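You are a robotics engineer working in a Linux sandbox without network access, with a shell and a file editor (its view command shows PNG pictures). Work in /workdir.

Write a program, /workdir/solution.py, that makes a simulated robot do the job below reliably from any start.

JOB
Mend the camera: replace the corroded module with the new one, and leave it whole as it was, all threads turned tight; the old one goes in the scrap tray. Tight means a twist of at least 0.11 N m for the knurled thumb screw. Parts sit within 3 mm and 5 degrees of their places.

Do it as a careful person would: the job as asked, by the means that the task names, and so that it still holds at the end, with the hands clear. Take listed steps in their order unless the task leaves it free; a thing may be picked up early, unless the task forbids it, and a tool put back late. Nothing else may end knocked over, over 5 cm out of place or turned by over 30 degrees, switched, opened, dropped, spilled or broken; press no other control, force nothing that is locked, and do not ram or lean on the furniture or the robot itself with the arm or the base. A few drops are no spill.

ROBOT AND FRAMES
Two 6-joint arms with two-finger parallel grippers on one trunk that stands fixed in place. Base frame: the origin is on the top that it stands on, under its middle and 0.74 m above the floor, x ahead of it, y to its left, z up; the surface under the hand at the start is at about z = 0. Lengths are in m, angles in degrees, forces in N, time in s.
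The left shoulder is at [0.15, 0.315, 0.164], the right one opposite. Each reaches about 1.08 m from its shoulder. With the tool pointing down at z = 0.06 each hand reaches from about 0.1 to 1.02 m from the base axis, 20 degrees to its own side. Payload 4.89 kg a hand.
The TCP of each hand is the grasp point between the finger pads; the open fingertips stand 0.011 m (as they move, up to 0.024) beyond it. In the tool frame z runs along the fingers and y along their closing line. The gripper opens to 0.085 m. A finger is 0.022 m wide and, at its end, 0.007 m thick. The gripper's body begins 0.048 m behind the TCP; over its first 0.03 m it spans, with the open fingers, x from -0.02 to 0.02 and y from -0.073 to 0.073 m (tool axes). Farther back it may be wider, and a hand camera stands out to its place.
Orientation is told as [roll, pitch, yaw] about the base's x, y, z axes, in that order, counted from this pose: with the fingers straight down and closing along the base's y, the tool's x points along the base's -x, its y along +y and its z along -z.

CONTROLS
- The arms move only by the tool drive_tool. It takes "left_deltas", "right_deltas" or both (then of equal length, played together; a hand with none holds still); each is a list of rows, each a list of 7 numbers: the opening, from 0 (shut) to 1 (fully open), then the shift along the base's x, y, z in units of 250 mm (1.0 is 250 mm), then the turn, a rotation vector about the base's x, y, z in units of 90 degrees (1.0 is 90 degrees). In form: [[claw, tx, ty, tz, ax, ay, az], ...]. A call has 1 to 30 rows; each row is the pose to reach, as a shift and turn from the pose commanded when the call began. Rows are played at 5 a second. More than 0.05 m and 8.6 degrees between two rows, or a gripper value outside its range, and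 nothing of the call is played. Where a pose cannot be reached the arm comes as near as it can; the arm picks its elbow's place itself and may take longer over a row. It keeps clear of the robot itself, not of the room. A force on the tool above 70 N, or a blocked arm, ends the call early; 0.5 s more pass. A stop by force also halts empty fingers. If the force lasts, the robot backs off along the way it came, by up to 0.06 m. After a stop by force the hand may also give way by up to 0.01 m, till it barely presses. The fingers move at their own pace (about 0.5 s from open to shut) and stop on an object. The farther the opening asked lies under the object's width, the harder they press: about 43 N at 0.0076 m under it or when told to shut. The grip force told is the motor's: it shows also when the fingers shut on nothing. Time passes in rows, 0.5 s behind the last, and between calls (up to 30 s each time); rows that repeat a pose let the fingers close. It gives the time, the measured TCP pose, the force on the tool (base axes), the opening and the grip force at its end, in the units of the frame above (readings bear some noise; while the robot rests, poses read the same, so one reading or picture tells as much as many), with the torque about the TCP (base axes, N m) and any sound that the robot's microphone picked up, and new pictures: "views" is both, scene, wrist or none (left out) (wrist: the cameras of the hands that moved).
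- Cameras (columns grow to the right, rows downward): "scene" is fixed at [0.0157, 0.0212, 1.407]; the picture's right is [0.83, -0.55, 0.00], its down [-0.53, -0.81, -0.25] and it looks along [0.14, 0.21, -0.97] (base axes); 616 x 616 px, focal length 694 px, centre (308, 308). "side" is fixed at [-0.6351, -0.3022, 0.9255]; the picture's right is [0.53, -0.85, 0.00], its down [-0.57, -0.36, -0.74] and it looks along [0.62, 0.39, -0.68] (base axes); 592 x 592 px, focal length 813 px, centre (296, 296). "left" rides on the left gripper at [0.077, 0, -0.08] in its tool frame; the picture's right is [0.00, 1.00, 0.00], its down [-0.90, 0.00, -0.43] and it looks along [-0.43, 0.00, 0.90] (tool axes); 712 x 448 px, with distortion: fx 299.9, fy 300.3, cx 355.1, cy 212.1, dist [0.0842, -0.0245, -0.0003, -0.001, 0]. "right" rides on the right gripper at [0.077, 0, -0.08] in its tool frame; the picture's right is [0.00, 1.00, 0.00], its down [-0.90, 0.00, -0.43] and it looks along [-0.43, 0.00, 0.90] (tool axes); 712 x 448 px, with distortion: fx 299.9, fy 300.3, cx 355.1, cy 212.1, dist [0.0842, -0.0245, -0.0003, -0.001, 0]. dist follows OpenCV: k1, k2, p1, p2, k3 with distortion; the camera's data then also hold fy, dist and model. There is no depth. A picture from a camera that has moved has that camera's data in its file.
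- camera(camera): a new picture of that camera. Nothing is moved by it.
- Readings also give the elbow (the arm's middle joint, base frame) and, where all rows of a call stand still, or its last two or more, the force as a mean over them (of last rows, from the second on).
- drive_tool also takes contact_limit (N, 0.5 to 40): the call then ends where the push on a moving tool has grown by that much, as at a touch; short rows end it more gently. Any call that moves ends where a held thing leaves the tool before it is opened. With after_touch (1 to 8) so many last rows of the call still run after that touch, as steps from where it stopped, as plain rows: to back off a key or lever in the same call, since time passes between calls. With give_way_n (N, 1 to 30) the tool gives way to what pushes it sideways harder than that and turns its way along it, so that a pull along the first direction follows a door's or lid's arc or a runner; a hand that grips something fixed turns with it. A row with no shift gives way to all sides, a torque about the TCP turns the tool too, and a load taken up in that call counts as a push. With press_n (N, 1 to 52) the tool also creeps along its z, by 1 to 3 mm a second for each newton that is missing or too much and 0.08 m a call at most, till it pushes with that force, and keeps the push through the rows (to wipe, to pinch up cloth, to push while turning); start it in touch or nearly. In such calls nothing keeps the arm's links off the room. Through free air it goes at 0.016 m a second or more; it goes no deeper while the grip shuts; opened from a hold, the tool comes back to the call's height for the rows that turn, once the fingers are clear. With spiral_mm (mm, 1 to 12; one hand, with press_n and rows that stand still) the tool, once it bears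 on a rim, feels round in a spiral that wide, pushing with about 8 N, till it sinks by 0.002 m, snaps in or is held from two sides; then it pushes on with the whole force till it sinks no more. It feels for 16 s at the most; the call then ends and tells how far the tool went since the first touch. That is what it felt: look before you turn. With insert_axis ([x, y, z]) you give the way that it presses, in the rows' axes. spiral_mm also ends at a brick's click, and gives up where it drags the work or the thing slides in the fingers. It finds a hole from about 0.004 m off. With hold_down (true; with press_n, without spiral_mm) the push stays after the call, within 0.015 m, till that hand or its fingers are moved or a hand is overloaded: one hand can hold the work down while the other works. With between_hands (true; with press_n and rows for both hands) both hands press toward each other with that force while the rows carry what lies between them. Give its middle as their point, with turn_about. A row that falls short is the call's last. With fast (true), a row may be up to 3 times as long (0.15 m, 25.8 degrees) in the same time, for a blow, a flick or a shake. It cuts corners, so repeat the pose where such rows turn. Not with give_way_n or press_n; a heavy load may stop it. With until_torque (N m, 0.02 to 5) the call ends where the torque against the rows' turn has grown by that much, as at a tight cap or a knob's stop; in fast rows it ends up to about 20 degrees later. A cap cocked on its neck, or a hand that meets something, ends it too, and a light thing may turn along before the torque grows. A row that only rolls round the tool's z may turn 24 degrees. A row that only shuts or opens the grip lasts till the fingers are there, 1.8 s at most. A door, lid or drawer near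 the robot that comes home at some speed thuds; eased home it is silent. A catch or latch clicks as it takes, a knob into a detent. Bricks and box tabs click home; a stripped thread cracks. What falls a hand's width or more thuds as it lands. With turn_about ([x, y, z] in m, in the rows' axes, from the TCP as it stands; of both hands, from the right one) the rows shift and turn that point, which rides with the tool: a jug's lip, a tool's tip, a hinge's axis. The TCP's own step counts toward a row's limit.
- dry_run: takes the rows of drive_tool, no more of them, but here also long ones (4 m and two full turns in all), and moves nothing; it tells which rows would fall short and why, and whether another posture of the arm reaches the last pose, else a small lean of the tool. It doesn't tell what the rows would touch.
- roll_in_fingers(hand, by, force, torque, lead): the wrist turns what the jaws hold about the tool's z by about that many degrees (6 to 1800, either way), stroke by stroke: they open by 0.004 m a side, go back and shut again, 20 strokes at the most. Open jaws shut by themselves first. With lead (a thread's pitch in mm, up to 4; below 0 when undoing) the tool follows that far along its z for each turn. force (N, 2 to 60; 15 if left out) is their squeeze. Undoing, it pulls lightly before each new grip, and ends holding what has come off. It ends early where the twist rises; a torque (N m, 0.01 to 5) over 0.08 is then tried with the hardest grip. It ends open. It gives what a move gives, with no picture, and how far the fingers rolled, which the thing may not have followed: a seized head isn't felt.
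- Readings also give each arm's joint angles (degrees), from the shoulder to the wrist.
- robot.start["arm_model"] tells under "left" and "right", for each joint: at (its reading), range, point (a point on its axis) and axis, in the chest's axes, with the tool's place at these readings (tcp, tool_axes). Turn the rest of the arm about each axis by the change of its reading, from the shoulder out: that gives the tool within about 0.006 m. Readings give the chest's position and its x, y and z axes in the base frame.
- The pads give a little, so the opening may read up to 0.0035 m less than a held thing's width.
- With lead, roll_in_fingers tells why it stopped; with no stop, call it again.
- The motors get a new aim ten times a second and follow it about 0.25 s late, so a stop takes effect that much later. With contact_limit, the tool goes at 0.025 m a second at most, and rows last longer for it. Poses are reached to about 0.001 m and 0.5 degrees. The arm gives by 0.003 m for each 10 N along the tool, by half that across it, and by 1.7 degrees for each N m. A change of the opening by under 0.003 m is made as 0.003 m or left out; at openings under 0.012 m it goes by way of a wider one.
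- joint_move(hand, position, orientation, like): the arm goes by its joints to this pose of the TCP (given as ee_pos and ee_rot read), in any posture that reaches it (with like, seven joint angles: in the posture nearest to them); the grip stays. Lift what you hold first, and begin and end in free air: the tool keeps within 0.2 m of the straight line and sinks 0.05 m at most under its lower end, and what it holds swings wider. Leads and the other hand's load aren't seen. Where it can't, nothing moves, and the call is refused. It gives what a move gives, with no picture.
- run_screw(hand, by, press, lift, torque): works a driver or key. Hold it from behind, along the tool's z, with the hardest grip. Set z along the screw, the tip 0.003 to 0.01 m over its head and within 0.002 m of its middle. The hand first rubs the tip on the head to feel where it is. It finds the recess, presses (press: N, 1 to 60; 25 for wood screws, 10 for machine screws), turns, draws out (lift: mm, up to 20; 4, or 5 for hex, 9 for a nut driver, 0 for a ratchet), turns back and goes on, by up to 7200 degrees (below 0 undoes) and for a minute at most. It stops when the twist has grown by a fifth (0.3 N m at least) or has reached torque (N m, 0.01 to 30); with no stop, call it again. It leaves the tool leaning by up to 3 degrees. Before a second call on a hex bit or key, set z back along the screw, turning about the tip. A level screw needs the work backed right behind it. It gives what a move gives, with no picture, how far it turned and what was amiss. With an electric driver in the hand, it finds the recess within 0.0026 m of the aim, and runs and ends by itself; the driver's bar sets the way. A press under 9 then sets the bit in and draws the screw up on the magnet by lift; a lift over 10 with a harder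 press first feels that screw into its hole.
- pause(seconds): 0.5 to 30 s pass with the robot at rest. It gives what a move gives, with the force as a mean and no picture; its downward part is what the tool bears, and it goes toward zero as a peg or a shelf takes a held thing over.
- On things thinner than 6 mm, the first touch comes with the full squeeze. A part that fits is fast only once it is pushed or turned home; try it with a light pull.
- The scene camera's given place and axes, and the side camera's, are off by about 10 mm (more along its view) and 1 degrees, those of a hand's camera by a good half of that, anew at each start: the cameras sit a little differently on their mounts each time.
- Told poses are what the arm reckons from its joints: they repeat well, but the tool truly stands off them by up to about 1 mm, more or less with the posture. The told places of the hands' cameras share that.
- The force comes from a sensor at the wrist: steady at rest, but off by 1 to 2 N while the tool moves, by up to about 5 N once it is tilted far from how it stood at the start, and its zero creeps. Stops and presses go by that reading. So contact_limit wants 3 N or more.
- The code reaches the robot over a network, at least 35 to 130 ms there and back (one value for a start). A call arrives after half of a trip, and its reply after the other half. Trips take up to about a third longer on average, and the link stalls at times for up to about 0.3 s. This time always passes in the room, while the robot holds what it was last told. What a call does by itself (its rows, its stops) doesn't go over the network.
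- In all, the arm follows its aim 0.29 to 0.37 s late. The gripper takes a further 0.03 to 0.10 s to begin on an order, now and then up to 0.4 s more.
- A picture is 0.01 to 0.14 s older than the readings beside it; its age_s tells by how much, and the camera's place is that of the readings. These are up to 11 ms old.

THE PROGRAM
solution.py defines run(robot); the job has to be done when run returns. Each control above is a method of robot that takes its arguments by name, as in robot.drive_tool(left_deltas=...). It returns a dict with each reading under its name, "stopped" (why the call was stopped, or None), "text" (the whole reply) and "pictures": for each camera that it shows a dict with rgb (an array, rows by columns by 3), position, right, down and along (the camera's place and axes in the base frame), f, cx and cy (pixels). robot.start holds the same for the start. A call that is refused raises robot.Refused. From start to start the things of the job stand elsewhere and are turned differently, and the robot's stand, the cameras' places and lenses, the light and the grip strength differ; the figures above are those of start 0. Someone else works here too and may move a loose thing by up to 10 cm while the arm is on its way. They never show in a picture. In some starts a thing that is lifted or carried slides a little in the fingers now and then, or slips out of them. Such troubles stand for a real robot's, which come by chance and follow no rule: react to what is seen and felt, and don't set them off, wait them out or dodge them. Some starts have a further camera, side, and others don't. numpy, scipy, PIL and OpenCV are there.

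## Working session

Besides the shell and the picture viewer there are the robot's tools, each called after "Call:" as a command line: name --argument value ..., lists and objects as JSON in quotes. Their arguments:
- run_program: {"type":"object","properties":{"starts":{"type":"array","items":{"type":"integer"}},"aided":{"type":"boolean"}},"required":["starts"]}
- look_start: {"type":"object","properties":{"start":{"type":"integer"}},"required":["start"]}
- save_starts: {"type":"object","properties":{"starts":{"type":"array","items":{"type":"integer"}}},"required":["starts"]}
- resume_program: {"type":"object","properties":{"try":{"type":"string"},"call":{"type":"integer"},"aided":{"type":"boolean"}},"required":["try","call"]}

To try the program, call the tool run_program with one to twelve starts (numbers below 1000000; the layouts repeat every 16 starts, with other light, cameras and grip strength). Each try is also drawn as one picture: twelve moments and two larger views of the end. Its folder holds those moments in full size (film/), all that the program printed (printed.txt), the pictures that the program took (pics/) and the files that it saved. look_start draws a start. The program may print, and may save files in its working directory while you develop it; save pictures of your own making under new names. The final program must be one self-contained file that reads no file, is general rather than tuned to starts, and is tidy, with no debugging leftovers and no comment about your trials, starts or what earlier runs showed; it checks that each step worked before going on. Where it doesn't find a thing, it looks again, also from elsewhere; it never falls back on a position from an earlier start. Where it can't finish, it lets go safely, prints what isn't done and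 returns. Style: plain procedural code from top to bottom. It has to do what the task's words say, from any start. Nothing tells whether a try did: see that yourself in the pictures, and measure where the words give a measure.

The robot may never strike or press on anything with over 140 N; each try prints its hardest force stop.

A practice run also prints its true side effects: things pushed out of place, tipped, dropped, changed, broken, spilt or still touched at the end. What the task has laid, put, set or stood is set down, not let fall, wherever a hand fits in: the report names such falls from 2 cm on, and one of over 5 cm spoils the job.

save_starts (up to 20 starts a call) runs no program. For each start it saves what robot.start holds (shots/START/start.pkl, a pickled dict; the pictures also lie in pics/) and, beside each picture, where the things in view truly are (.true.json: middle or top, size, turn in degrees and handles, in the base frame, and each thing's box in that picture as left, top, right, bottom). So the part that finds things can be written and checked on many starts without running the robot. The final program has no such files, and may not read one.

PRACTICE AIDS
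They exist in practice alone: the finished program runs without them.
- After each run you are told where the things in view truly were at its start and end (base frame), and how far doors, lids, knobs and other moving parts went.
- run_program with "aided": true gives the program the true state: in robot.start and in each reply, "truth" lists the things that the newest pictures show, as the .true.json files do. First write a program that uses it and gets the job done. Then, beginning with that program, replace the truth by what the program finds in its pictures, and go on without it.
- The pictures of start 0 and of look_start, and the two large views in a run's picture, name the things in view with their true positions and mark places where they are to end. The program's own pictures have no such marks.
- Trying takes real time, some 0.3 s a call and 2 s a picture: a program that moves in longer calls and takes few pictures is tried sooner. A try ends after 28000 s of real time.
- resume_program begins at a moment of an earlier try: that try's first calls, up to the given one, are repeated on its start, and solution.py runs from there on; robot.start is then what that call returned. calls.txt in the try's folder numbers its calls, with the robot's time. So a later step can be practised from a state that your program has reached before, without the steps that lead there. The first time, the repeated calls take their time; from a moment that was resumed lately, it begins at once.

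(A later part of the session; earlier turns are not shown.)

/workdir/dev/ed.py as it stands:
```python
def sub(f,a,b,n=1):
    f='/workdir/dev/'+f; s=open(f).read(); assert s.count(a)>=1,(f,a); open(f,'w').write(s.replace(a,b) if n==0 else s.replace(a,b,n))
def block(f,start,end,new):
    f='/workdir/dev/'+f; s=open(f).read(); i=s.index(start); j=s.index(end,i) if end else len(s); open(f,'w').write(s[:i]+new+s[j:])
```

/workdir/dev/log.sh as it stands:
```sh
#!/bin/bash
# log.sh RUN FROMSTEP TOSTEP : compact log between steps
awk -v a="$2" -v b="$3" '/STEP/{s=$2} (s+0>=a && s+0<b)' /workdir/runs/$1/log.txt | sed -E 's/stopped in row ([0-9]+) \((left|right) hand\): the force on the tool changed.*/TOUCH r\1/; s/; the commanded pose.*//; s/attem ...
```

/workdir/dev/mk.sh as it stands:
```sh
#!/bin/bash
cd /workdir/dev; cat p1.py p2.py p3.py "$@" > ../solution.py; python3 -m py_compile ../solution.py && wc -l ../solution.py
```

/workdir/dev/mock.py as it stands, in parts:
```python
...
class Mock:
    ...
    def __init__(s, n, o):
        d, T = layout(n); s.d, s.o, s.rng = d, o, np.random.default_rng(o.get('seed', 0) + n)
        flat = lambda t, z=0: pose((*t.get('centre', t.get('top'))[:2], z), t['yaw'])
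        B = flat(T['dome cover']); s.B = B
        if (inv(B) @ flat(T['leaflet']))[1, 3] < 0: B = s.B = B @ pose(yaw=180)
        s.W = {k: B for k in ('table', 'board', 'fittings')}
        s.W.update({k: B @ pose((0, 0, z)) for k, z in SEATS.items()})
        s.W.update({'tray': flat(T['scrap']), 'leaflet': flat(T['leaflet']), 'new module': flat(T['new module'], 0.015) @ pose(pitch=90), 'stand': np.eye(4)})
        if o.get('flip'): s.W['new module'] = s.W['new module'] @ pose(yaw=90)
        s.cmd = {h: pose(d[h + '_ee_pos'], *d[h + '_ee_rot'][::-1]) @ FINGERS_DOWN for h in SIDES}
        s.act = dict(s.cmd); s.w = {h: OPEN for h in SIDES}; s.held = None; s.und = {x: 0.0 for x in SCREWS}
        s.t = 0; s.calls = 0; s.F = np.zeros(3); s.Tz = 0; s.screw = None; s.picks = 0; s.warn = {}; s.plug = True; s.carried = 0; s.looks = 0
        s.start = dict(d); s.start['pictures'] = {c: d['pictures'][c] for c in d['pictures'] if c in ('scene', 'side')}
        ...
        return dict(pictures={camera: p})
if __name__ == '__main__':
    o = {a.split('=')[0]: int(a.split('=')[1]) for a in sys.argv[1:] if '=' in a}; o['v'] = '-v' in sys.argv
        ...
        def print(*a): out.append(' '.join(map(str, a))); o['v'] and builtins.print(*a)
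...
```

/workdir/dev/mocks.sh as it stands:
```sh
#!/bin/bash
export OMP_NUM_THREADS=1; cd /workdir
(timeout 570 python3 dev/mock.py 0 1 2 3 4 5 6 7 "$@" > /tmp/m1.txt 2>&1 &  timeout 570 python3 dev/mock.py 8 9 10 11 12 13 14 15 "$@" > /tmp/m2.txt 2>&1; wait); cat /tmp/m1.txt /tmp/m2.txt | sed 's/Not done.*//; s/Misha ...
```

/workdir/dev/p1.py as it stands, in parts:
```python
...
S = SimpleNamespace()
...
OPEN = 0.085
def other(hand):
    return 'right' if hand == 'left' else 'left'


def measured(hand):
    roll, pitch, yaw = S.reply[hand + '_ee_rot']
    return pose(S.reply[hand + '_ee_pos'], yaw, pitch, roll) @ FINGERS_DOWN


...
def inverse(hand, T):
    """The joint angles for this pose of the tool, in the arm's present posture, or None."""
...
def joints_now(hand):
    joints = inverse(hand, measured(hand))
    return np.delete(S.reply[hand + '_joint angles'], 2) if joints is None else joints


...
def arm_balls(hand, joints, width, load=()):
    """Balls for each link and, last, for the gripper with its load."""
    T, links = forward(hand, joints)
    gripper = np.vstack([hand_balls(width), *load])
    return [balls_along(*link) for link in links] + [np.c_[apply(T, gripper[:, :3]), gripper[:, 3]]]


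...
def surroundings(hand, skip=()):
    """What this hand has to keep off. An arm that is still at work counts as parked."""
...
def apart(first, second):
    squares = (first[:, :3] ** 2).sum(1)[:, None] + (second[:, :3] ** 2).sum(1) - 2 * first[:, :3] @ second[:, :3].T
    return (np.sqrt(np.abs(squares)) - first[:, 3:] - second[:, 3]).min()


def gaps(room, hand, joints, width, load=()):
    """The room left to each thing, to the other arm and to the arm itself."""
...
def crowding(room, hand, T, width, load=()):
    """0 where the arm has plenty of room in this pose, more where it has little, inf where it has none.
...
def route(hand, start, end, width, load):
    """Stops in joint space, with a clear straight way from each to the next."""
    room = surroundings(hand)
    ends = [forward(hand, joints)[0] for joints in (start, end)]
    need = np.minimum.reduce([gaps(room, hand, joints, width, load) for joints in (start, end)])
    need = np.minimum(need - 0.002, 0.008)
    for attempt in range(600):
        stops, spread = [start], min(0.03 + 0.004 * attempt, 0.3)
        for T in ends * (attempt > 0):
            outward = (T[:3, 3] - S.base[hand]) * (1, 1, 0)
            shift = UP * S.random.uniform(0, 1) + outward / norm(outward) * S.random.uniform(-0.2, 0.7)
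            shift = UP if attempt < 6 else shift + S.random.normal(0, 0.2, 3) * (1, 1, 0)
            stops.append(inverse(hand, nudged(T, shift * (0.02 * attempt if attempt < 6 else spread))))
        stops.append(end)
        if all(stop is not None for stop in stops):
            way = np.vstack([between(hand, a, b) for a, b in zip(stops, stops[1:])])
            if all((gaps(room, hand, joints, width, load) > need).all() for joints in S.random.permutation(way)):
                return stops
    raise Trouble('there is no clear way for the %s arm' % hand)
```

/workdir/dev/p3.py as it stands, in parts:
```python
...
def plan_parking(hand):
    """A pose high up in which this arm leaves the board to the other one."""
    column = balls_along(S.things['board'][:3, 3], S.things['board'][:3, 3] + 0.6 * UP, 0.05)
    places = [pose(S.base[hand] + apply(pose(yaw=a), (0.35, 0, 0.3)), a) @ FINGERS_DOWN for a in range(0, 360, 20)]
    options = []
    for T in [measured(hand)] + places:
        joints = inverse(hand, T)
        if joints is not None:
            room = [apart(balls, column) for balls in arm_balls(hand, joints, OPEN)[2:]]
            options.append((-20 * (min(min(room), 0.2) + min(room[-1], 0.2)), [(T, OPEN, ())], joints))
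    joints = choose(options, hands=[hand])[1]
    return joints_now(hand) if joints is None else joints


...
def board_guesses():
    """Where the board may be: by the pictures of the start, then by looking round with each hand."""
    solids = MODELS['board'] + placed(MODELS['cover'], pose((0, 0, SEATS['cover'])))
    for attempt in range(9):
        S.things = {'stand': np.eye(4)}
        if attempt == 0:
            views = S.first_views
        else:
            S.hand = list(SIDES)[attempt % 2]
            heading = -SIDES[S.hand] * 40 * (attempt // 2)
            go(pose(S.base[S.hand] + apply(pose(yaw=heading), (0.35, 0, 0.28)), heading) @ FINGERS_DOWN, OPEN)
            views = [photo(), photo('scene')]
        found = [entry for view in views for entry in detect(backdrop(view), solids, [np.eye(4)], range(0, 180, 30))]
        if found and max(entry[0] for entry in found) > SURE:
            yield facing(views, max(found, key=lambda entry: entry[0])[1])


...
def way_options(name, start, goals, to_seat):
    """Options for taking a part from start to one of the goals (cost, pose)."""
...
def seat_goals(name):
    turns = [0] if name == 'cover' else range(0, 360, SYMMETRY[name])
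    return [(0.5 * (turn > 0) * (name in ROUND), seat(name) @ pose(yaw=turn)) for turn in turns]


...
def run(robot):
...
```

```bash
cd /workdir; cat > /tmp/d.py <<'E'
import sys; sys.argv=['x']
src=open('/workdir/dev/mock.py').read().replace("if __name__ == '__main__':","if 0:")
exec(src)
_plan=plan
def plan(name, where):
    r=_plan(name,where)
    if name=='new module' and r[3]=='seat':
        room=surroundings(r[0],(name,))
        print([n for n in S.things if n!=name])
        for cost,checks,res in way_options(name,S.things[name],seat_goals(name),True)[:12]:
            print(res[0].lean,cost,[round(crowding(room,r[0],*c),2) for c in checks])
        raise SystemExit
    return r
run(Mock(0,{}))
E
python3 /tmp/d.py | tail -14
```

```text
Done: scrap the old module
['stand', 'table', 'wall', 'board', 'fittings', 'leaflet', 'tray', 'cover', 'shroud', 'ring', 'old module']
0 0.0 [np.float64(0.89), np.float64(0.12), np.float64(0.11), np.float64(1.24), np.float64(0.17), np.float64(0.15), np.float64(0.93)]
0 0.0 [np.float64(0.89), np.float64(0.12), np.float64(0.11), np.float64(1.24), np.float64(0.17), np.float64(0.15), np.float64(0.93)]
0 0.0 [np.float64(0.89), np.float64(0.12), np.float64(0.11), np.float64(1.24), np.float64(0.17), np.float64(0.15), np.float64(0.93)]
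0 0.0 [np.float64(0.89), np.float64(0.12), np.float64(0.11), np.float64(1.24), np.float64(0.17), np.float64(0.15), np.float64(0.93)]
7 1.0 [np.float64(1.19), np.float64(0.13), np.float64(0.11), np.float64(1.1), np.float64(0.14), np.float64(0.12), np.float64(0.5)]
7 1.0 [np.float64(1.19), np.float64(0.13), np.float64(0.11), np.float64(1.32), np.float64(0.29), np.float64(0.32), inf]
7 1.0 [np.float64(1.19), np.float64(0.13), np.float64(0.11), np.float64(1.1), np.float64(0.14), np.float64(0.12), np.float64(0.5)]
7 1.0 [np.float64(1.19), np.float64(0.13), np.float64(0.11), np.float64(1.32), np.float64(0.29), np.float64(0.32), inf]
14 1.5 [inf, np.float64(0.14), np.float64(0.12), np.float64(1.02), np.float64(0.13), np.float64(0.12), np.float64(0.21)]
14 1.5 [inf, np.float64(0.14), np.float64(0.12), np.float64(1.54), np.float64(0.77), np.float64(0.99), inf]
14 1.5 [inf, np.float64(0.14), np.float64(0.12), np.float64(1.02), np.float64(0.13), np.float64(0.12), np.float64(0.21)]
14 1.5 [inf, np.float64(0.14), np.float64(0.12), np.float64(1.54), np.float64(0.77), np.float64(0.99), inf]
```

```bash
cd /workdir; sed -i 's/        print(\[n for n in S.things if n!=name\])/        print("chosen", r[1].lean, r[1].cost)/; s/True)\[:12\]/True)[::4]/; s/\[round(crowding(room,r\[0\],\*c),2) for c in checks\]/np.round([crowding(room,r[0],*c) for c in checks],2)/' /tmp/d.py; python3 /tmp/d.py | tail -14; grep -n "lean / 7" dev/p3.py
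```

```text
Done: scrap the old module
chosen 7 1.0
0 0.0 [0.89 0.12 0.11 1.24 0.17 0.15 0.93]
7 1.0 [1.19 0.13 0.11 1.1  0.14 0.12 0.5 ]
14 1.5 [ inf 0.14 0.12 1.02 0.13 0.12 0.21]
0 0.0 [0.9  0.12 0.11 1.24 0.28 0.25 0.93]
7 1.0 [0.49 0.11 0.11 1.01 0.16 0.13 0.09]
14 1.5 [0.46 0.11 0.11 0.95 0.13 0.12 0.02]
0 0.0 [0.89 0.12 0.11 1.24 0.17 0.15 0.93]
7 1.0 [0.65 0.11 0.11 1.32 0.29 0.32  inf]
14 1.5 [0.54 0.11 0.11 1.54 0.77 0.99  inf]
0 0.0 [0.9  0.12 0.11 1.24 0.13 0.12 0.93]
7 1.0 [ inf 0.24 0.13  inf 0.18 0.17  inf]
14 1.5 [ inf 0.98 0.23  inf 0.41 0.77  inf]
474:            add(pose(yaw=yaw) @ pose((across, 0, along), pitch=lean), lean, 0.030, min(lean / 7, 1.5) if lean < 15 else 0.7 + abs(lean - 45) / 100)
```

```bash
cd /workdir; cat > /tmp/d.py <<'E'
import sys; sys.argv=['x']
src=open('/workdir/dev/mock.py').read().replace("if __name__ == '__main__':","if 0:")
exec(src)
_plan=plan
def plan(name, where):
    t=time.time(); r=_plan(name,where)
    print(name, where, r[0], r[1].lean, r[3], (inv(S.things['board'])@r[2])[:3,3], S.hands, '%.1f'%(time.time()-t))
    return r
_route=route
def route(hand,start,end,width,load):
    try: return _route(hand,start,end,width,load)
    except Trouble:
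        room=surroundings(hand); print(list(S.things)); print(hand,start,end,width); print(gaps(room,hand,start,width,load),gaps(room,hand,end,width,load)); print(S.parked, joints_now('left'))
        print({k:v[:3,3] for k,v in S.things.items()})
        pickle.dump({k:v for k,v in vars(S).items() if k not in('robot','first_views')},open('/tmp/S.pkl','wb'))
        raise SystemExit
run(Mock(15,{}))
E
python3 /tmp/d.py | tail -24
```

```text
Done: find the camera
Done: find the new module
Done: find the tray
Done: undo a thumb screw
Done: undo a thumb screw
cover table right 0 table [-0.023 -0.183  0.   ] ['right', 'left'] 0.3
Done: take off the cover
shroud table right 0 table [-0.023  0.137  0.   ] ['right', 'left'] 0.3
Done: take off the shroud
ring table right 0 table [0.037 0.157 0.   ] ['right', 'left'] 0.3
Done: take off the ring
old module tray right 0 tray [ 0.13  -0.173  0.025] ['right', 'left'] 0.2
Done: scrap the old module
new module seat left 75 table [0.317 0.017 0.015] ['right', 'left'] 19.3
['stand', 'table', 'wall', 'board', 'fittings', 'tray', 'new module', 'leaflet', 'cover', 'shroud', 'ring', 'old module']
right [ 73.133   7.16  109.091 110.222  70.895 -17.883] [157.489 -19.552  88.392  68.839  90.    -22.511] 0.085
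[0.023 0.11  0.397 0.15  0.136 0.195 0.141 0.157 0.269 0.172 0.242 0.216 0.037 0.224 0.136] [0.027 0.11  0.177 0.28  0.148 0.46  0.592 0.219 0.346 0.335 0.408 0.509 0.369 0.246 0.1  ]
{'left': array([33.509, 14.831, 59.32 , 74.151, 90.   , 33.509]), 'right': array([157.489, -19.552,  88.392,  68.839,  90.   , -22.511])} [33.509 14.831 59.32  74.151 90.    33.509]
{'stand': array([0., 0., 0.]), 'table': array([ 0.032, -0.15 ,  0.   ]), 'wall': array([ 0.032, -0.15 ,  0.   ]), 'board': array([ 0.032, -0.15 ,  0.   ]), 'fittings': array([ 0.032, -0.15 ,  0.   ]), 'tray': array([ 0.206, -0.02 ,  0.   ]), 'new module': array([-0.063,  0.101,  0.015]), 'leaflet': array([-0.31 , -0.021,  0.   ]), 'cover': array([ 0.215, -0.173,  0.   ]), 'shroud': array([-0.105, -0.173,  0.   ]), 'ring': array([-0.125, -0.113,  0.   ]), 'old module': array([ 0.206, -0.02 ,  0.025])}
```

```bash
cd /workdir; cat > /tmp/e.py <<'E'
exec(open('/workdir/dev/ed.py').read())
sub('p3.py', """    for T in [measured(hand)] + places:
        joints = inverse(hand, T)
        if joints is not None:
            room = [apart(balls, column) for balls in arm_balls(hand, joints, OPEN)[2:]]
            options.append((-20 * (min(min(room), 0.2) + min(room[-1], 0.2)), [(T, OPEN, ())], joints))""",
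"""    for cost, T in [(0, measured(hand))] + [(3 - 2 * norm(T[:3, 3] - S.base[other(hand)]), T) for T in places]:
        joints = inverse(hand, T)
        if joints is not None:
            room = [apart(balls, column) for balls in arm_balls(hand, joints, OPEN)[2:]]
            options.append((cost - 20 * (min(min(room), 0.2) + min(room[-1], 0.2)), [(T, OPEN, ())], joints))""")
sub('p1.py', "S.random.uniform(-0.2, 0.7)", "S.random.uniform(-0.2 - spread * 2, 0.7)")
E
python3 /tmp/e.py; dev/mocks.sh; dev/mk.sh harness.py
```

```text
0 OK t=639 calls=328 looks=38 cpu=17 old:l45 new:l65 new:l7 
1 OK t=618 calls=315 looks=38 cpu=17 new:r180 new:r7 
2 OK t=732 calls=363 looks=45 cpu=21 new:l55 new:l7 
<string>:641: UserWarning: Gimbal lock detected. Setting third angle to zero since it is not possible to uniquely determine all angles.
3 OK t=637 calls=318 looks=38 cpu=18 new:r180 new:r7 
4 OK t=627 calls=318 looks=38 cpu=18 new:r180 new:r7 
5 OK t=646 calls=326 looks=38 cpu=18 new:r40 new:r7 
6 OK t=656 calls=333 looks=38 cpu=18 new:r45 new:r7 
7 OK t=629 calls=316 looks=38 cpu=18 new:r180 new:r7 
8 OK t=651 calls=330 looks=38 cpu=18 new:r180 new:r7 
9 OK t=647 calls=327 looks=42 cpu=19 new:r50 new:r7 
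10 OK t=622 calls=318 looks=38 cpu=19 new:r180 new:r7 
11 OK t=628 calls=323 looks=38 cpu=19 new:l180 new:l7 
12 OK t=631 calls=318 looks=38 cpu=18 new:l180 new:l7 
13 OK t=620 calls=320 looks=40 cpu=18 new:l55 new:l7 
14 OK t=649 calls=326 looks=38 cpu=18 new:r180 new:r7 
15 FAIL t=725 calls=335 looks=46 cpu=65 new:l65 new:l75 new:r50 new:r14  M:the new module does not go into its seat M:the new module does not go into its seat M:the new module does not go into its seat M:the new module does not go into its seat Stopped: the ne
1495 ../solution.py
```

```bash
cd /workdir; cat > /tmp/d.py <<'E'
import sys; sys.argv=['x']
src=open('/workdir/dev/mock.py').read().replace("if __name__ == '__main__':","if 0:")
exec(src)
_plan=plan
def plan(name, where):
    t=time.time(); r=_plan(name,where)
    print(name, where, r[0], r[1].lean, r[3], (inv(S.things['board'])@r[2])[:3,3], S.hands, '%.1f'%(time.time()-t))
    return r
_put=put_in_seat
def put_in_seat(goal):
    m=S.robot
    print('true in board', (inv(m.B)@m.W[S.held.name]), 'believed', inv(S.things['board'])@measured(S.hand)@S.held.in_tool)
    try: _put(goal)
    except Trouble:
        print('true in board', (inv(m.B)@m.W[S.held.name])); raise SystemExit
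run(Mock(15,{}))
E
python3 /tmp/d.py | tail -18
```

```text
Done: take off the ring
old module tray right 0 tray [ 0.13  -0.174  0.025] ['right', 'left'] 0.3
Done: scrap the old module
new module seat left 65 table [0.277 0.197 0.021] ['right', 'left'] 23.8
new module seat left 75 table [0.317 0.017 0.015] ['right', 'left'] 16.5
new module seat right 50 table [ 0.317 -0.023  0.021] ['right', 'left'] 3.1
new module seat right 14 seat [0.    0.    0.045] ['right', 'left'] 0.1
true in board [[-0.001 -1.     0.001  0.   ]
 [ 1.    -0.001  0.    -0.001]
 [-0.     0.001  1.     0.103]
 [ 0.     0.     0.     1.   ]] believed [[-1.    -0.    -0.     0.   ]
 [ 0.    -1.     0.    -0.   ]
 [-0.     0.     1.     0.103]
 [ 0.     0.     0.     1.   ]]
true in board [[-0.001 -1.     0.001  0.   ]
 [ 1.    -0.001  0.    -0.001]
 [-0.     0.001  1.     0.053]
 [ 0.     0.     0.     1.   ]]
```

Call:
run_program --starts '[1,5,2,14,0,9]' --aided true

```text
start 1: the program ran to its end; ended at 731 s after 348 calls; force stops 0; side effects: none; picture: runs/019_start1/film.png
truly, at the start (base frame, m): infrared lamp ring middle [0.225, -0.27, 0.053], turned -45.0 degrees; lens shroud middle [0.225, -0.27, 0.046], turned -45.0 degrees; dome cover middle [0.225, -0.27, 0.062], turned -45.0 degrees; new module middle [0.35, -0.369, 0.015], turned 146.0 degrees; knurled thumb screw middle [0.181, -0.226, 0.043], turned -45.0 degrees; knurled thumb screw middle [0.269, -0.314, 0.043], turned -45.0 degrees; corroded module middle [0.225, -0.27, 0.045], turned -45.0 degrees; scrap top [0.53, -0.409, 0.004], turned -83.0 degrees; leaflet middle [0.457, -0.058, 0.133], turned -44.0 degrees
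truly, at the end (base frame, m): infrared lamp ring middle [0.225, -0.27, 0.053], turned -45.0 degrees; lens shroud middle [0.225, -0.27, 0.046], turned -45.0 degrees; dome cover middle [0.224, -0.27, 0.062], turned -45.0 degrees; new module middle [0.35, -0.369, 0.015], turned 146.0 degrees; knurled thumb screw middle [0.181, -0.226, 0.047], turned 99.0 degrees; knurled thumb screw middle [0.269, -0.314, 0.047], turned 99.0 degrees; corroded module middle [0.225, -0.27, 0.045], turned -45.0 degrees; scrap top [0.53, -0.409, 0.004], turned -83.0 degrees; leaflet middle [0.457, -0.058, 0.133], turned -44.0 degrees
Mishap: the cover slipped out of the fingers
Mishap: there is no room to move the cover
Mishap: the cover could not be made out
Mishap: the cover could not be made out
Stopped: the cover could not be made out. Not done: take off the cover; take off the shroud; take off the ring; scrap the old module; fit the new module; fit the ring; fit the shroud; fit the cover; tighten a thumb screw; tighten a thumb screw.

start 5: the program ran to its end; ended at 722 s after 319 calls; force stops 0; side effects: none; picture: runs/019_start5/film.png
truly, at the start (base frame, m): infrared lamp ring middle [0.26, -0.305, 0.053], turned -45.0 degrees; lens shroud middle [0.26, -0.305, 0.046], turned -45.0 degrees; dome cover middle [0.26, -0.305, 0.062], turned -45.0 degrees; new module middle [0.151, -0.5, 0.015], turned -62.0 degrees; knurled thumb screw middle [0.216, -0.262, 0.043], turned -45.0 degrees; knurled thumb screw middle [0.304, -0.349, 0.043], turned -45.0 degrees; corroded module middle [0.26, -0.305, 0.045], turned -45.0 degrees; scrap top [0.506, -0.405, 0.004], turned -111.0 degrees; leaflet middle [0.468, -0.042, 0.133], turned -44.0 degrees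; scrap tray middle [0.506, -0.405, 0.013], turned -111.0 degrees
truly, at the end (base frame, m): infrared lamp ring middle [0.26, -0.305, 0.053], turned -45.0 degrees; lens shroud middle [0.26, -0.305, 0.046], turned -45.0 degrees; dome cover middle [0.261, -0.305, 0.062], turned -45.0 degrees; new module middle [0.26, -0.306, 0.045], turned -45.0 degrees; knurled thumb screw middle [0.216, -0.262, 0.043], turned 65.0 degrees; knurled thumb screw middle [0.304, -0.349, 0.043], turned 85.0 degrees; corroded module middle [0.506, -0.406, 0.025], turned -45.0 degrees; scrap top [0.507, -0.405, 0.004], turned -111.0 degrees; leaflet middle [0.468, -0.042, 0.133], turned -44.0 degrees; scrap tray middle [0.507, -0.405, 0.013], turned -111.0 degrees
Mishap: the new module slipped out of the fingers
Thumb screw tightened to 0.19 N m.
Thumb screw tightened to 0.19 N m.
The camera is mended.

start 2: the program ran to its end; ended at 779 s after 363 calls; force stops 0; side effects: none; picture: runs/019_start2/film.png
truly, at the start (base frame, m): infrared lamp ring middle [0.118, 0.2, 0.053], turned -90.0 degrees; lens shroud middle [0.118, 0.2, 0.046], turned -90.0 degrees; dome cover middle [0.118, 0.2, 0.062], turned -90.0 degrees; new module middle [-0.049, 0.156, 0.015], turned -163.0 degrees; knurled thumb screw middle [0.118, 0.262, 0.043], turned -90.0 degrees; knurled thumb screw middle [0.118, 0.138, 0.043], turned -90.0 degrees; corroded module middle [0.118, 0.2, 0.045], turned -90.0 degrees; scrap top [0.221, -0.018, 0.004], turned -16.0 degrees; leaflet middle [0.353, 0.314, 0.133], turned -70.0 degrees
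truly, at the end (base frame, m): infrared lamp ring middle [0.118, 0.2, 0.053], turned -90.0 degrees; lens shroud middle [0.118, 0.2, 0.046], turned -90.0 degrees; dome cover middle [0.118, 0.2, 0.062], turned -90.0 degrees; new module middle [-0.049, 0.156, 0.015], turned -163.0 degrees; knurled thumb screw middle [0.118, 0.262, 0.047], turned 30.0 degrees; knurled thumb screw middle [0.118, 0.138, 0.047], turned 54.0 degrees; corroded module middle [0.118, 0.2, 0.045], turned -90.0 degrees; scrap top [0.221, -0.018, 0.004], turned -16.0 degrees; leaflet middle [0.353, 0.314, 0.133], turned -70.0 degrees; scrap tray middle [0.221, -0.018, 0.013], turned -16.0 degrees
Mishap: the cover slipped out of the fingers
Mishap: the cover could not be made out
Mishap: the cover could not be made out
Mishap: there is no room to move the cover
Stopped: there is no room to move the cover. Not done: take off the cover; take off the shroud; take off the ring; scrap the old module; fit the new module; fit the ring; fit the shroud; fit the cover; tighten a thumb screw; tighten a thumb screw.

start 14: the program ran to its end; ended at 793 s after 357 calls; force stops 0; side effects: none; picture: runs/019_start14/film.png
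truly, at the start (base frame, m): infrared lamp ring middle [0.19, -0.235, 0.053], turned -45.0 degrees; lens shroud middle [0.19, -0.235, 0.046], turned -45.0 degrees; dome cover middle [0.19, -0.235, 0.062], turned -45.0 degrees; new module middle [0.259, -0.35, 0.017], turned 115.0 degrees; knurled thumb screw middle [0.146, -0.191, 0.043], turned -45.0 degrees; knurled thumb screw middle [0.233, -0.279, 0.043], turned -45.0 degrees; corroded module middle [0.19, -0.235, 0.045], turned -45.0 degrees; scrap top [0.401, -0.342, 0.004], turned -44.0 degrees; leaflet middle [0.405, 0.018, 0.133], turned -51.0 degrees; scrap tray middle [0.401, -0.342, 0.013], turned -44.0 degrees
truly, at the end (base frame, m): infrared lamp ring middle [0.189, -0.235, 0.053], turned -44.0 degrees; lens shroud middle [0.19, -0.235, 0.046], turned -45.0 degrees; dome cover middle [0.189, -0.235, 0.062], turned -44.0 degrees; new module middle [0.189, -0.235, 0.045], turned -44.0 degrees; knurled thumb screw middle [0.146, -0.191, 0.043], turned 79.0 degrees; knurled thumb screw middle [0.233, -0.279, 0.043], turned 52.0 degrees; corroded module middle [0.402, -0.344, 0.025], turned -105.0 degrees; scrap top [0.401, -0.342, 0.004], turned -44.0 degrees; scrap tray middle [0.401, -0.342, 0.013], turned -44.0 degrees; leaflet middle [0.405, 0.018, 0.133], turned -51.0 degrees
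Mishap: the new module slipped out of the fingers
Mishap: the new module does not go into its seat
Thumb screw tightened to 0.20 N m.
Thumb screw tightened to 0.17 N m.
The camera is mended.

start 0: the program ran to its end; ended at 691 s after 391 calls; force stops 2, the hardest at 76 N; side effects: none; picture: runs/019_start0/film.png
truly, at the start (base frame, m): infrared lamp ring middle [0.154, 0.199, 0.053], turned -135.0 degrees; lens shroud middle [0.154, 0.199, 0.046], turned -135.0 degrees; dome cover middle [0.154, 0.199, 0.062], turned -135.0 degrees; new module middle [0.107, 0.282, 0.015], turned -72.0 degrees; knurled thumb screw middle [0.198, 0.243, 0.043], turned -135.0 degrees; knurled thumb screw middle [0.11, 0.156, 0.043], turned -135.0 degrees; corroded module middle [0.154, 0.199, 0.045], turned -135.0 degrees; scrap top [0.06, -0.107, 0.004], turned -136.0 degrees; leaflet middle [0.41, -0.006, 0.133], turned -128.0 degrees
truly, at the end (base frame, m): infrared lamp ring middle [0.155, 0.2, 0.054], turned -152.0 degrees; lens shroud middle [0.154, 0.199, 0.046], turned -119.0 degrees; dome cover middle [0.154, 0.199, 0.062], turned -135.0 degrees; new module middle [0.155, 0.199, 0.046], turned 45.0 degrees; knurled thumb screw middle [0.198, 0.243, 0.046], turned 131.0 degrees; knurled thumb screw middle [0.102, 0.073, 0.015], turned 52.0 degrees; corroded module middle [0.06, -0.106, 0.025], turned -75.0 degrees; scrap top [0.06, -0.107, 0.004], turned -136.0 degrees; scrap tray middle [0.06, -0.107, 0.013], turned -136.0 degrees; leaflet middle [0.41, -0.006, 0.133], turned -128.0 degrees
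Mishap: the shroud could not be taken
Mishap: the shroud could not be taken
Mishap: the fingers do not fit round a thumb screw
Mishap: the fingers missed a thumb screw
Mishap: the fingers missed a thumb screw
Mishap: the fingers missed a thumb screw
Stopped: the fingers missed a thumb screw. Not done: tighten a thumb screw; tighten a thumb screw.

start 9: the program ran to its end; ended at 818 s after 360 calls; force stops 0; side effects: none; picture: runs/019_start9/film.png
truly, at the start (base frame, m): infrared lamp ring middle [0.225, -0.27, 0.053], turned -45.0 degrees; lens shroud middle [0.225, -0.27, 0.046], turned -45.0 degrees; dome cover middle [0.225, -0.27, 0.062], turned -45.0 degrees; new module middle [0.331, -0.218, 0.015], turned -75.0 degrees; knurled thumb screw middle [0.181, -0.226, 0.043], turned -45.0 degrees; knurled thumb screw middle [0.269, -0.314, 0.043], turned -45.0 degrees; corroded module middle [0.225, -0.27, 0.045], turned -45.0 degrees; scrap top [0.462, -0.384, 0.004], turned 38.0 degrees; leaflet middle [0.398, -0.024, 0.133], turned -49.0 degrees; scrap tray middle [0.462, -0.384, 0.013], turned 38.0 degrees
truly, at the end (base frame, m): infrared lamp ring middle [0.225, -0.271, 0.053], turned -45.0 degrees; lens shroud middle [0.225, -0.27, 0.046], turned -43.0 degrees; dome cover middle [0.225, -0.27, 0.062], turned -45.0 degrees; new module middle [0.225, -0.27, 0.045], turned -45.0 degrees; knurled thumb screw middle [0.181, -0.226, 0.043], turned 105.0 degrees; knurled thumb screw middle [0.269, -0.314, 0.043], turned 87.0 degrees; corroded module middle [0.461, -0.384, 0.025], turned -45.0 degrees; scrap top [0.462, -0.384, 0.004], turned 38.0 degrees; leaflet middle [0.398, -0.024, 0.133], turned -49.0 degrees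; scrap tray middle [0.462, -0.384, 0.013], turned 38.0 degrees
Mishap: the cover does not go into its seat
Thumb screw tightened to 0.18 N m.
Thumb screw tightened to 0.20 N m.
The camera is mended.
```

```bash
cd /workdir; dev/log.sh 019_start1 4 6 200 | tail -n +1 | grep -v "undo_screw>roll" | head -60
```

```text
  STEP 4 call 66
Done: undo a thumb screw
  SWING right 25
  SWING right 25
   c67 164 r undo_screw>reach_screw>go 14 [0.2684,-0.3142,0.1246] [-0.1,0.0,132.1] F [-0.1,0.9,-0.1] Tz 0.01 w 0.0273 
   c68 165 r undo_screw>reach_screw>straight 3 [0.2679,-0.3141,0.095] [-0.1,0.0,132.1] F [-0.4,0.3,0.5] Tz 0.01 w 0.0273 
   c69 168 r undo_screw>reach_screw>straight 8 [0.2682,-0.3138,0.0695] [-0.1,0.0,132.1] F [-0.4,0.4,0.6] Tz 0.0 w 0.0273 
   c70 169 r undo_screw>feel_screw>roll 3 [0.2682,-0.3139,0.0696] [-0.1,0.0,132.1] F [-0.3,0.2,0.5] Tz -0.01 w 0.0273 
   c71 171 r undo_screw>feel_screw>roll 3 [0.2684,-0.3137,0.0698] [-0.2,0.0,132.2] F [0.3,1.6,2.6] Tz 0.04 w 0.0164 
   c72 173 r undo_screw>feel_screw>roll 6 [0.2683,-0.3138,0.0696] [-0.3,0.0,41.9] F [-0.2,0.3,0.3] Tz -0.01 w 0.0273 
   c73 174 r undo_screw>feel_screw>roll 3 [0.2683,-0.3138,0.0696] [-0.2,0.0,41.9] F [0.3,-0.4,0.5] Tz -0.02 w 0.0164 
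  FELT [ 224.5 -270.     0. ] z([0. 0. 1.]) y-44.9
   c90 240 r undo_screw>shift 6 [0.2682,-0.3137,0.078] [-0.1,0.0,132.0] F [-0.2,0.4,-0.5] Tz 0.03 w 0.0164 
   c91 241 r undo_screw>straight 2 [0.2685,-0.3138,0.0741] [0.0,0.0,132.0] F [-0.1,0.3,0.1] Tz 0.02 w 0.0164 
   c92 243 r undo_screw>leave_screw>set_fingers 3 [0.2685,-0.3138,0.074] [0.0,0.0,132.0] F [-0.2,0.3,0.3] Tz 0.01 w 0.0273 
   c93 244 r leave_screw>shift 4 [0.2681,-0.3138,0.1297] [-0.1,0.0,132.0] F [-0.3,0.5,-0.6] Tz -0.01 w 0.0273 
  STEP 5 call 93
Done: undo a thumb screw
  PLAN ('cover','table') right lean 0 w 0.058 table board xy [-92. 114.   0.] 0.3s
   c94 246 r bring>go 5 [0.2245,-0.2697,0.1244] [0.1,0.3,150.1] F [0.2,0.1,0.0] Tz 0.01 w 0.0741 
   c95 248 r bring>pick>straight 3 [0.2247,-0.2697,0.0866] [0.2,-0.2,150.1] F [-0.3,0.5,0.3] Tz 0.02 w 0.0741 
   c96 250 r bring>pick>straight 9 [0.2246,-0.2695,0.0645] [0.2,-0.2,150.1] F [-0.3,0.6,0.6] Tz 0.0 w 0.0741 
   c97 252 r bring>pick>set_fingers 3 [0.2246,-0.2697,0.0648] [0.0,-0.1,150.1] F [-0.1,0.7,0.6] Tz 0.02 w 0.0559 
   c98 254 r pick>shift 8 [0.2245,-0.27,0.0789] [-0.1,-0.1,150.1] F [0.2,0.6,-2.2] Tz -0.03 w 0.0559 
   c99 255 r bring>pick>straight 3 [0.2243,-0.2698,0.1128] [-0.1,-0.1,150.1] F [0.2,0.5,-0.6] Tz -0.02 w 0.0476 stopped in row 3: the held thing left the tool
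Mishap: the cover slipped out of the fingers
   c100 257 r recover>set_fingers 3 [0.2243,-0.2698,0.1128] [-0.1,-0.1,150.1] F [-0.1,0.3,-0.5] Tz -0.02 w 0.0556 
   c101 258 r recover>shift 2 [0.2242,-0.2697,0.1249] [-0.1,-0.1,150.1] F [0.2,0.6,-0.2] Tz 0.01 w 0.0556 
  c102 pic v010 scene ['look_again','search']
   c103 260 r search>look_at>go 6 [0.2821,-0.3281,0.2258] [-0.1,-20.0,134.9] F [0.5,0.9,-0.7] Tz 0.04 w 0.0853 
  c104 pic v011 right ['search','look_at']
  FIT cover like 0.84 [ 191.7 -249.7    0. ] z([0. 0. 1.]) y134.5 moved [ 3.2 -3.6  0. ] [0.  0.  3.4] err [-32.3  20.3 -34.5] truth [0.224,-0.27,0.062] yaw -45.0 tilt 0
  FIT cover like 0.73 [ 172.3 -227.3    0. ] z([0. 0. 1.]) y123.6 moved [-5.   0.7  0. ] [0.  0.  8.2] err [-51.7  42.7 -34.5] truth [0.224,-0.27,0.062] yaw -45.0 tilt 0
   c105 263 r search>look_at>go 6 [0.189,-0.3057,0.2396] [0.1,0.2,150.1] F [0.2,0.6,0.1] Tz 0.02 w 0.0853 
  c106 pic v012 right ['search','look_at']
  FIT cover like 0.72 [ 197.7 -231.7    0. ] z([0. 0. 1.]) y-34.6 moved [-0.2  5.7  0. ] [ 0.   0.  -0.2] err [-26.3  38.3 -34.5] truth [0.224,-0.27,0.062] yaw -45.0 tilt 0
   c107 265 r search>look_at>go 7 [0.3022,-0.1908,0.2402] [0.1,-0.2,-179.8] F [-0.1,-0.1,0.1] Tz 0.0 w 0.0853 
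  c108 pic v013 right ['search','look_at']
  FIT cover like 0.79 [ 187.3 -272.8    0. ] z([0. 0. 1.]) y128.4 moved [ 3.2 -1.8  0. ] [ 0.   0.  -2.7] err [-36.7  -2.8 -34.5] truth [0.224,-0.27,0.062] yaw -45.0 tilt 0
   c109 268 r search>look_at>go 9 [0.076,-0.1929,0.2401] [0.0,-0.2,-179.9] F [0.3,0.5,-0.3] Tz 0.04 w 0.0853 
  c110 pic v014 right ['search','look_at']
   c111 273 r search>look_at>go 22 [0.2715,-0.3119,0.2403] [0.3,-0.1,66.3] F [-0.2,0.7,-0.2] Tz -0.02 w 0.0853 
   c112 276 r search>look_at>go 11 [0.3025,-0.4183,0.2402] [0.3,0.2,14.6] F [-0.2,1.0,0.1] Tz 0.01 w 0.0853 
  c113 pic v015 right ['search','look_at']
   c114 280 r search>look_at>go 14 [0.1885,-0.0793,0.2399] [-0.2,-0.1,15.0] F [0.6,0.4,-0.1] Tz 0.01 w 0.0853 
  c115 pic v016 right ['search','look_at']
  FIT cover like 0.84 [ 238.8 -304.4    0. ] z([0. 0. 1.]) y135.3 moved [-3.8  1.6  0. ] [ 0.   0.  -4.7] err [ 14.8 -34.4 -34.5] truth [0.224,-0.27,0.062] yaw -45.0 tilt 0
  FIT cover like 0.77 [ 251.7 -298.1    0. ] z([0. 0. 1.]) y113.5 moved [0.5 4.4 0. ] [ 0.   0.  -5.1] err [ 27.7 -28.1 -34.5] truth [0.224,-0.27,0.062] yaw -45.0 tilt 0
   c116 284 r search>look_at>go 18 [0.4156,-0.3048,0.2401] [-0.1,0.1,-74.8] F [-0.3,0.6,0.0] Tz 0.01 w 0.0853 
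  c117 pic v017 right ['search','look_at']
   c118 289 r search>look_at>go 19 [-0.0362,-0.224,0.2251] [-20.1,-0.1,-0.2] F [-0.1,0.8,-0.2] Tz 0.03 w 0.0853 
  c119 pic v018 right ['search','look_at']
  FIT cover like 0.73 [ 303.2 -300.5    0. ] z([0. 0. 1.]) y127.8 moved [ 5.8 -1.8  0. ] [ 0.   0.  -3.3] err [ 79.2 -30.5 -34.5] truth [0.224,-0.27,0.062] yaw -45.0 tilt 0
  FIT cover like 0.72 [ 306.4 -261.3    0. ] z([0. 0. 1.]) y155.7 moved [10.2 -5.5  0. ] [ 0.   0.  -7.2] err [ 82.4   8.7 -34.5] truth [0.224,-0.27,0.062] yaw -45.0 tilt 0
   c120 296 r look_again>look_at>go 26 [0.223,-0.1976,0.1811] [-3.2,-4.1,-111.3] F [-0.2,0.8,-0.3] Tz 0.02 w 0.0853 
   c121 298 r look_again>look_at>go 10 [0.3058,-0.2615,0.17] [0.2,-0.2,-149.9] F [-0.3,0.7,-0.1] Tz 0.02 w 0.0853 
  c122 pic v019 right ['look_again','look_at']
  FIT cover like 0.14 [ 273.7 -257.3    0. ] z([0. 0. 1.]) y-179.6 moved [-32.8   4.    0. ] [ 0.   0.  24.7] err [ 49.7  12.7 -34.5] truth [0.224,-0.27,0.062] yaw -45.0 tilt 0
  FIT cover like 0.78 [ 179.3 -265.4    0. ] z([0. 0. 1.]) y120.4 moved [ 2.4 -1.1  0. ] [ 0.   0.  -5.4] err [-44.7   4.6 -34.5] truth [0.224,-0.27,0.062] yaw -45.0 tilt 0
  c123 pic v020 scene ['look_again','search']
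```

```bash
cd /workdir; dev/log.sh 019_start2 5 6 200 | head -24
```

```text
  STEP 5 call 127
Done: undo a thumb screw
  PLAN ('cover','table') left lean 0 w 0.058 table board xy [300. 240.   0.] 0.5s
   c128 324 l bring>go 3 [0.1182,0.1999,0.1249] [-0.3,0.2,104.9] F [-0.7,-0.9,-0.3] Tz 0.02 w 0.0745 head pan,tilt: [17.5,68.8]
   c129 325 l bring>pick>straight 3 [0.1186,0.2004,0.0863] [0.2,0.1,104.9] F [0.1,-0.4,0.0] Tz 0.02 w 0.0745 head pan,tilt: [17.5,68.8]
   c130 327 l bring>pick>straight 9 [0.1188,0.2001,0.0648] [0.2,0.2,104.9] F [0.0,-0.6,0.3] Tz 0.02 w 0.0745 head pan,tilt: [17.5,68.8]
   c131 329 l bring>pick>set_fingers 3 [0.1189,0.2001,0.0649] [0.2,0.2,104.9] F [0.6,-0.3,3.2] Tz 0.05 w 0.0559 head pan,tilt: [17.5,68.8]
   c132 332 l pick>shift 8 [0.1182,0.1999,0.0789] [0.2,0.2,104.9] F [0.6,0.1,-1.6] Tz 0.01 w 0.0559 head pan,tilt: [17.5,68.8]
   c133 333 l bring>pick>straight 3 [0.1181,0.1997,0.1129] [0.0,-0.1,104.9] F [0.1,-0.3,-1.1] Tz 0.01 w 0.0489 head pan,tilt: [17.5,68.8] | stopped in row 3: the held thing left the tool
Mishap: the cover slipped out of the fingers
   c134 334 l recover>set_fingers 3 [0.1181,0.1997,0.1128] [0.0,-0.2,104.9] F [0.1,-0.3,-1.0] Tz 0.0 w 0.0567 head pan,tilt: [17.5,68.8]
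   c135 335 l recover>shift 2 [0.1184,0.2,0.1248] [0.0,-0.2,104.9] F [0.3,-0.8,-0.4] Tz 0.02 w 0.0567 head pan,tilt: [17.5,68.8]
  c136 pic v017 scene ['look_again','search']
  FIT cover like 0.78 [597.2 563.2   0. ] z([0. 0. 1.]) y80.5 moved [-11.1 -15.    0. ] [0.  0.  0.5] err [479.2 363.2 -34.5] truth [0.118,0.2,0.062] yaw -90.0 tilt 0
   c137 338 l search>look_at>go 6 [0.118,0.1176,0.2257] [0.0,-20.0,90.2] F [-0.2,-0.2,-0.6] Tz -0.01 w 0.0848 head pan,tilt: [17.5,68.8]
  c138 pic v018 left ['search','look_at']
  FIT cover like 0.62 [120.3 273.9   0. ] z([0. 0. 1.]) y100.9 moved [1.9 6.2 0. ] [ 0.   0.  -2.6] err [  2.3  73.9 -34.5] truth [0.118,0.2,0.062] yaw -90.0 tilt 0
   c139 340 l search>look_at>go 4 [0.1181,0.1173,0.3055] [0.0,-19.9,90.2] F [-1.0,-0.8,-0.8] Tz -0.03 w 0.0848 head pan,tilt: [17.5,68.8]
   c140 346 l search>look_at>go 27 [0.5975,0.5632,0.3202] [0.0,0.0,29.9] F [-0.3,-0.7,0.0] Tz 0.02 w 0.0848 head pan,tilt: [17.5,68.8]
   c141 347 l search>look_at>go 4 [0.5973,0.563,0.2395] [0.0,0.0,29.9] F [0.7,-0.1,0.6] Tz 0.04 w 0.0848 head pan,tilt: [17.5,68.8]
  c142 pic v019 left ['search','look_at']
   c143 348 l search>look_at>go 2 [0.5973,0.5634,0.26] [0.0,0.0,29.9] F [-0.1,-0.5,-0.5] Tz 0.01 w 0.0848 head pan,tilt: [17.5,68.8]
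   c144 354 l search>look_at>go 27 [0.0685,0.2003,0.2603] [-0.2,0.0,0.2] F [0.8,-0.1,0.3] Tz 0.01 w 0.0848 head pan,tilt: [17.5,68.8]
   c145 356 l search>look_at>go 2 [0.0683,0.2001,0.2396] [-0.1,0.1,-0.3] F [-0.6,0.0,0.2] Tz 0.04 w 0.0848 head pan,tilt: [17.5,68.8]
```

```bash
cd /workdir; sed -i 's/| sed -E .s\/stopped in row/| sed -E '"'"'s\/ head pan,tilt: \\[[^]]*\\]( \\|)?\/\/; s\/stopped in row/' dev/log.sh; cat dev/log.sh | tail -1 | cut -c1-200; dev/log.sh 019_start5 9 10 190 | cut -c1-190
```

```text
awk -v a="$2" -v b="$3" '/STEP/{s=$2} (s+0>=a && s+0<b)' /workdir/runs/$1/log.txt | sed -E 's/ head pan,tilt: \[[^]]*\]( \|)?//; s/stopped in row ([0-9]+) \((left|right) hand\): the force on the tool 
  STEP 9 call 151
Done: scrap the old module
   c152 356 r look_again>look_at>go 13 [0.2086,-0.516,0.1743] [20.0,-0.2,75.1] F [1.0,0.0,-0.2] Tz 0.0 w 0.0853 
  c153 pic v019 right ['look_again','look_at']
  FIT new module like 0.83 [ 152.2 -501.6   15. ] z([ 0.463 -0.887  0.   ]) y-62.4 moved [-0.  0.  0.] [0.  0.  1.4] err [ 1.2 -1.6  0. ] truth [0.151,-0.5,0.015] yaw -62.0 tilt 90
  PLAN ('new module','seat') right lean 40 w 0.03 table board xy [ 196. -187.   21.] 2.1s
   c154 362 r bring>go 17 [0.1875,-0.5552,0.0835] [17.4,41.7,-32.4] F [0.0,0.8,-0.1] Tz 0.01 w 0.0413 
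   c155 364 r bring>go 5 [0.1803,-0.5556,0.064] [-0.3,50.1,-62.4] F [0.3,0.5,0.1] Tz 0.02 w 0.0413 
  c156 pic v020 right ['attempt','bring']
  FIT new module like 0.85 [ 152.7 -502.5   15. ] z([ 0.473 -0.881  0.   ]) y-61.8 moved [ 0.5 -0.9  0. ] [-0.  -0.   0.7] err [ 1.7 -2.5  0. ] truth [0.151,-0.5,0.015] yaw -62.0 tilt 90
   c157 366 r bring>pick>straight 3 [0.1676,-0.5308,0.0399] [0.4,49.9,-61.4] F [-0.1,0.7,0.0] Tz -0.01 w 0.0413 
   c158 368 r bring>pick>straight 9 [0.1597,-0.5165,0.0262] [0.4,49.9,-61.4] F [-0.4,-0.1,-0.1] Tz -0.07 w 0.0413 
   c159 370 r bring>pick>set_fingers 3 [0.1601,-0.5157,0.0264] [0.4,49.9,-61.4] F [0.1,0.5,0.2] Tz -0.01 w 0.03 
   c160 372 r pick>shift 8 [0.1599,-0.5154,0.0398] [0.4,49.9,-61.4] F [-0.4,0.5,-1.7] Tz -0.05 w 0.03 
   c161 374 r bring>pick>straight 5 [0.1597,-0.5158,0.1083] [0.4,49.9,-61.4] F [-0.3,1.0,-1.3] Tz -0.02 w 0.03 
   c162 378 r bring>go 20 [0.2441,-0.5663,0.1117] [26.0,-32.2,29.2] F [-1.6,0.1,-0.4] Tz -0.19 w 0.03 
   c163 380 r bring>go 6 [0.2605,-0.5866,0.1188] [-0.1,-39.9,59.8] F [-1.5,0.1,0.2] Tz -0.16 w 0.03 
  c164 pic v021 right ['bring','check_hold']
  FIT new module like 0.87 [ 264.6 -580.9  102.1] z([0.015 0.034 0.999]) y58.2 moved [-1.6 -4.1 -1.5] [-1.8  0.8 -1.6] err [-1.4 -3.9  2.1] truth [0.266,-0.577,0.1] yaw -120.0 tilt 0
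   c165 383 r lower>shift 15 [0.2605,-0.586,0.065] [0.0,-40.1,59.8] F [-1.6,-0.6,0.0] Tz -0.12 w 0.0212 stopped in row 12: the held thing left the tool
Mishap: the new module slipped out of the fingers
   c166 385 r recover>set_fingers 3 [0.2605,-0.5861,0.065] [0.0,-40.1,59.8] F [-1.2,-0.4,0.8] Tz -0.1 w 0.0291 
   c167 387 r recover>shift 5 [0.2604,-0.586,0.1248] [0.0,-40.1,59.8] F [-1.2,0.4,-0.2] Tz -0.16 w 0.0291 
  c168 pic v022 scene ['look_again','search']
  FIT new module like 0.79 [ 273.6 -587.9   21. ] z([0. 0. 1.]) y-27.2 moved [-0.4 -0.4  0. ] [ 0.   0.  -1.8] err [  7.6 -11.9   0. ] truth [0.266,-0.576,0.021] yaw -120.0 tilt 0
  FIT new module like 0.56 [ 354.7 -455.4   21. ] z([0. 0. 1.]) y33.2 moved [-5.   1.7  0. ] [0.  0.  0.3] err [ 88.7 120.6  -0. ] truth [0.266,-0.576,0.021] yaw -120.0 tilt 0
  FIT new module like 0.61 [  9.5 -58.8  15. ] z([1.    0.012 0.   ]) y90.7 moved [ 3.7 -2.   0. ] [0.  0.  9.2] err [-256.5  517.2   -6. ] truth [0.266,-0.576,0.021] yaw -120.0 tilt 0
  FIT new module like 0.60 [ 319.9 -194.4   21. ] z([0. 0. 1.]) y110.1 moved [5.8 4.8 0. ] [ 0.   0.  -1.4] err [ 53.9 381.6   0. ] truth [0.266,-0.576,0.021] yaw -120.0 tilt 0
   c169 390 r search>look_at>go 13 [0.2609,-0.5861,0.2399] [-0.1,0.0,89.7] F [0.2,-0.5,0.0] Tz -0.03 w 0.0853 
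  c170 pic v023 right ['search','look_at']
  FIT new module like 0.88 [ 267.  -576.7   21. ] z([0. 0. 1.]) y-120.4 moved [0.2 0.  0. ] [0.  0.  0.6] err [ 1.  -0.7 -0. ] truth [0.266,-0.576,0.021] yaw -120.0 tilt 0
   c171 392 r look_again>look_at>go 3 [0.2666,-0.5766,0.1915] [-0.1,-0.1,90.2] F [0.4,0.1,0.4] Tz 0.01 w 0.0853 
  c172 pic v024 right ['look_again','look_at']
  FIT new module like 0.89 [ 266.9 -576.4   21. ] z([0. 0. 1.]) y-120.5 moved [-0.   0.4  0. ] [ 0.  0. -0.] err [ 0.9 -0.4 -0. ] truth [0.266,-0.576,0.021] yaw -120.0 tilt 0
  PLAN ('new module','seat') right lean 7 w 0.03 seat board xy [ 0. -0. 45.] 0.1s
   c173 397 r bring>go 20 [0.2746,-0.5814,0.1032] [1.1,6.4,-21.9] F [0.1,-0.3,1.2] Tz -0.01 w 0.0413 
   c174 398 r bring>go 3 [0.275,-0.5806,0.0971] [0.3,7.1,-30.4] F [0.5,0.0,0.5] Tz -0.01 w 0.0413 
  c175 pic v025 right ['attempt','bring']
  FIT new module like 0.87 [ 267.4 -576.6   21. ] z([0. 0. 1.]) y-120.5 moved [ 0.4 -0.2  0. ] [0. 0. 0.] err [ 1.4 -0.6 -0. ] truth [0.266,-0.576,0.021] yaw -120.0 tilt 0
   c176 400 r bring>pick>straight 3 [0.2705,-0.5784,0.0591] [-0.1,7.0,-30.5] F [0.7,-0.1,0.4] Tz -0.01 w 0.0413 
   c177 402 r bring>pick>straight 9 [0.2678,-0.5776,0.0374] [-0.1,7.0,-30.5] F [0.6,-0.1,0.4] Tz -0.01 w 0.0413 
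   c178 404 r bring>pick>set_fingers 3 [0.2678,-0.5777,0.0374] [-0.1,7.0,-30.5] F [0.7,-0.5,0.9] Tz -0.01 w 0.03 
   c179 406 r pick>shift 8 [0.2679,-0.5776,0.0511] [-0.1,7.0,-30.5] F [0.6,-0.3,-0.6] Tz -0.02 w 0.03 
   c180 408 r bring>pick>straight 5 [0.2679,-0.5772,0.1194] [-0.1,7.0,-30.5] F [0.4,0.1,-0.9] Tz -0.02 w 0.03 
   c181 412 r bring>go 15 [0.2605,-0.3047,0.1196] [-0.2,7.0,44.9] F [1.5,-0.8,-0.4] Tz -0.03 w 0.03 
  c182 pic v026 right ['bring','check_hold']
  FIT new module like 0.82 [ 257.1 -306.5  102.6] z([0.22  0.076 0.973]) y-42.2 moved [-2.8 -1.1 -0.6] [-3.9 13.   3.5] err [-1.9  0.5 -0.4] truth [0.259,-0.307,0.103] yaw -45.0 tilt 0
   c183 415 r lower>shift 11 [0.2612,-0.305,0.0739] [-0.2,7.0,44.9] F [0.7,0.1,0.7] Tz 0.0 w 0.03 
   c184 417 r lower>shift 11 [0.262,-0.3042,0.0675] [-0.1,6.6,44.9] F [2.9,-0.1,-0.2] Tz -0.01 w 0.03 TOUCH r6
   c185 418 r lower>shift 6 [0.2619,-0.3041,0.0654] [0.0,6.6,44.9] F [1.9,-0.1,-0.9] Tz -0.01 w 0.03 TOUCH r4
   c186 420 r lower>shift 5 [0.262,-0.3042,0.0652] [0.0,6.7,44.9] F [1.2,-0.4,0.6] Tz -0.01 w 0.03 TOUCH r4
   c187 422 r plug_in>shift 18 [0.2621,-0.304,0.0613] [0.1,7.0,44.9] F [1.0,3.6,0.4] Tz 0.0 w 0.03 heard: snap | TOUCH r11
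   c188 423 r plug_in>shift 2 [0.262,-0.3041,0.0613] [0.0,6.7,44.9] F [4.5,2.6,-3.6] Tz 0.0 w 0.03 
   c189 425 r put_in_seat>release>set_fingers 3 [0.262,-0.3041,0.0613] [0.0,6.7,44.9] F [1.1,-0.2,0.7] Tz 0.0 w 0.0388 
   c190 427 r put_in_seat>release>straight 5 [0.266,-0.3,0.1222] [0.0,6.7,44.9] F [0.8,-0.7,0.2] Tz -0.04 w 0.0388 
  c191 pic v027 right ['attempt','bring']
  FIT new module like 0.90 [ 261.2 -305.4   45. ] z([0. 0. 1.]) y-45.7 moved [ 0.9 -0.1  0. ] [ 0.   0.  -0.7] err [1.2 0.6 0. ] truth [0.26,-0.306,0.045] yaw -45.0 tilt 0
```

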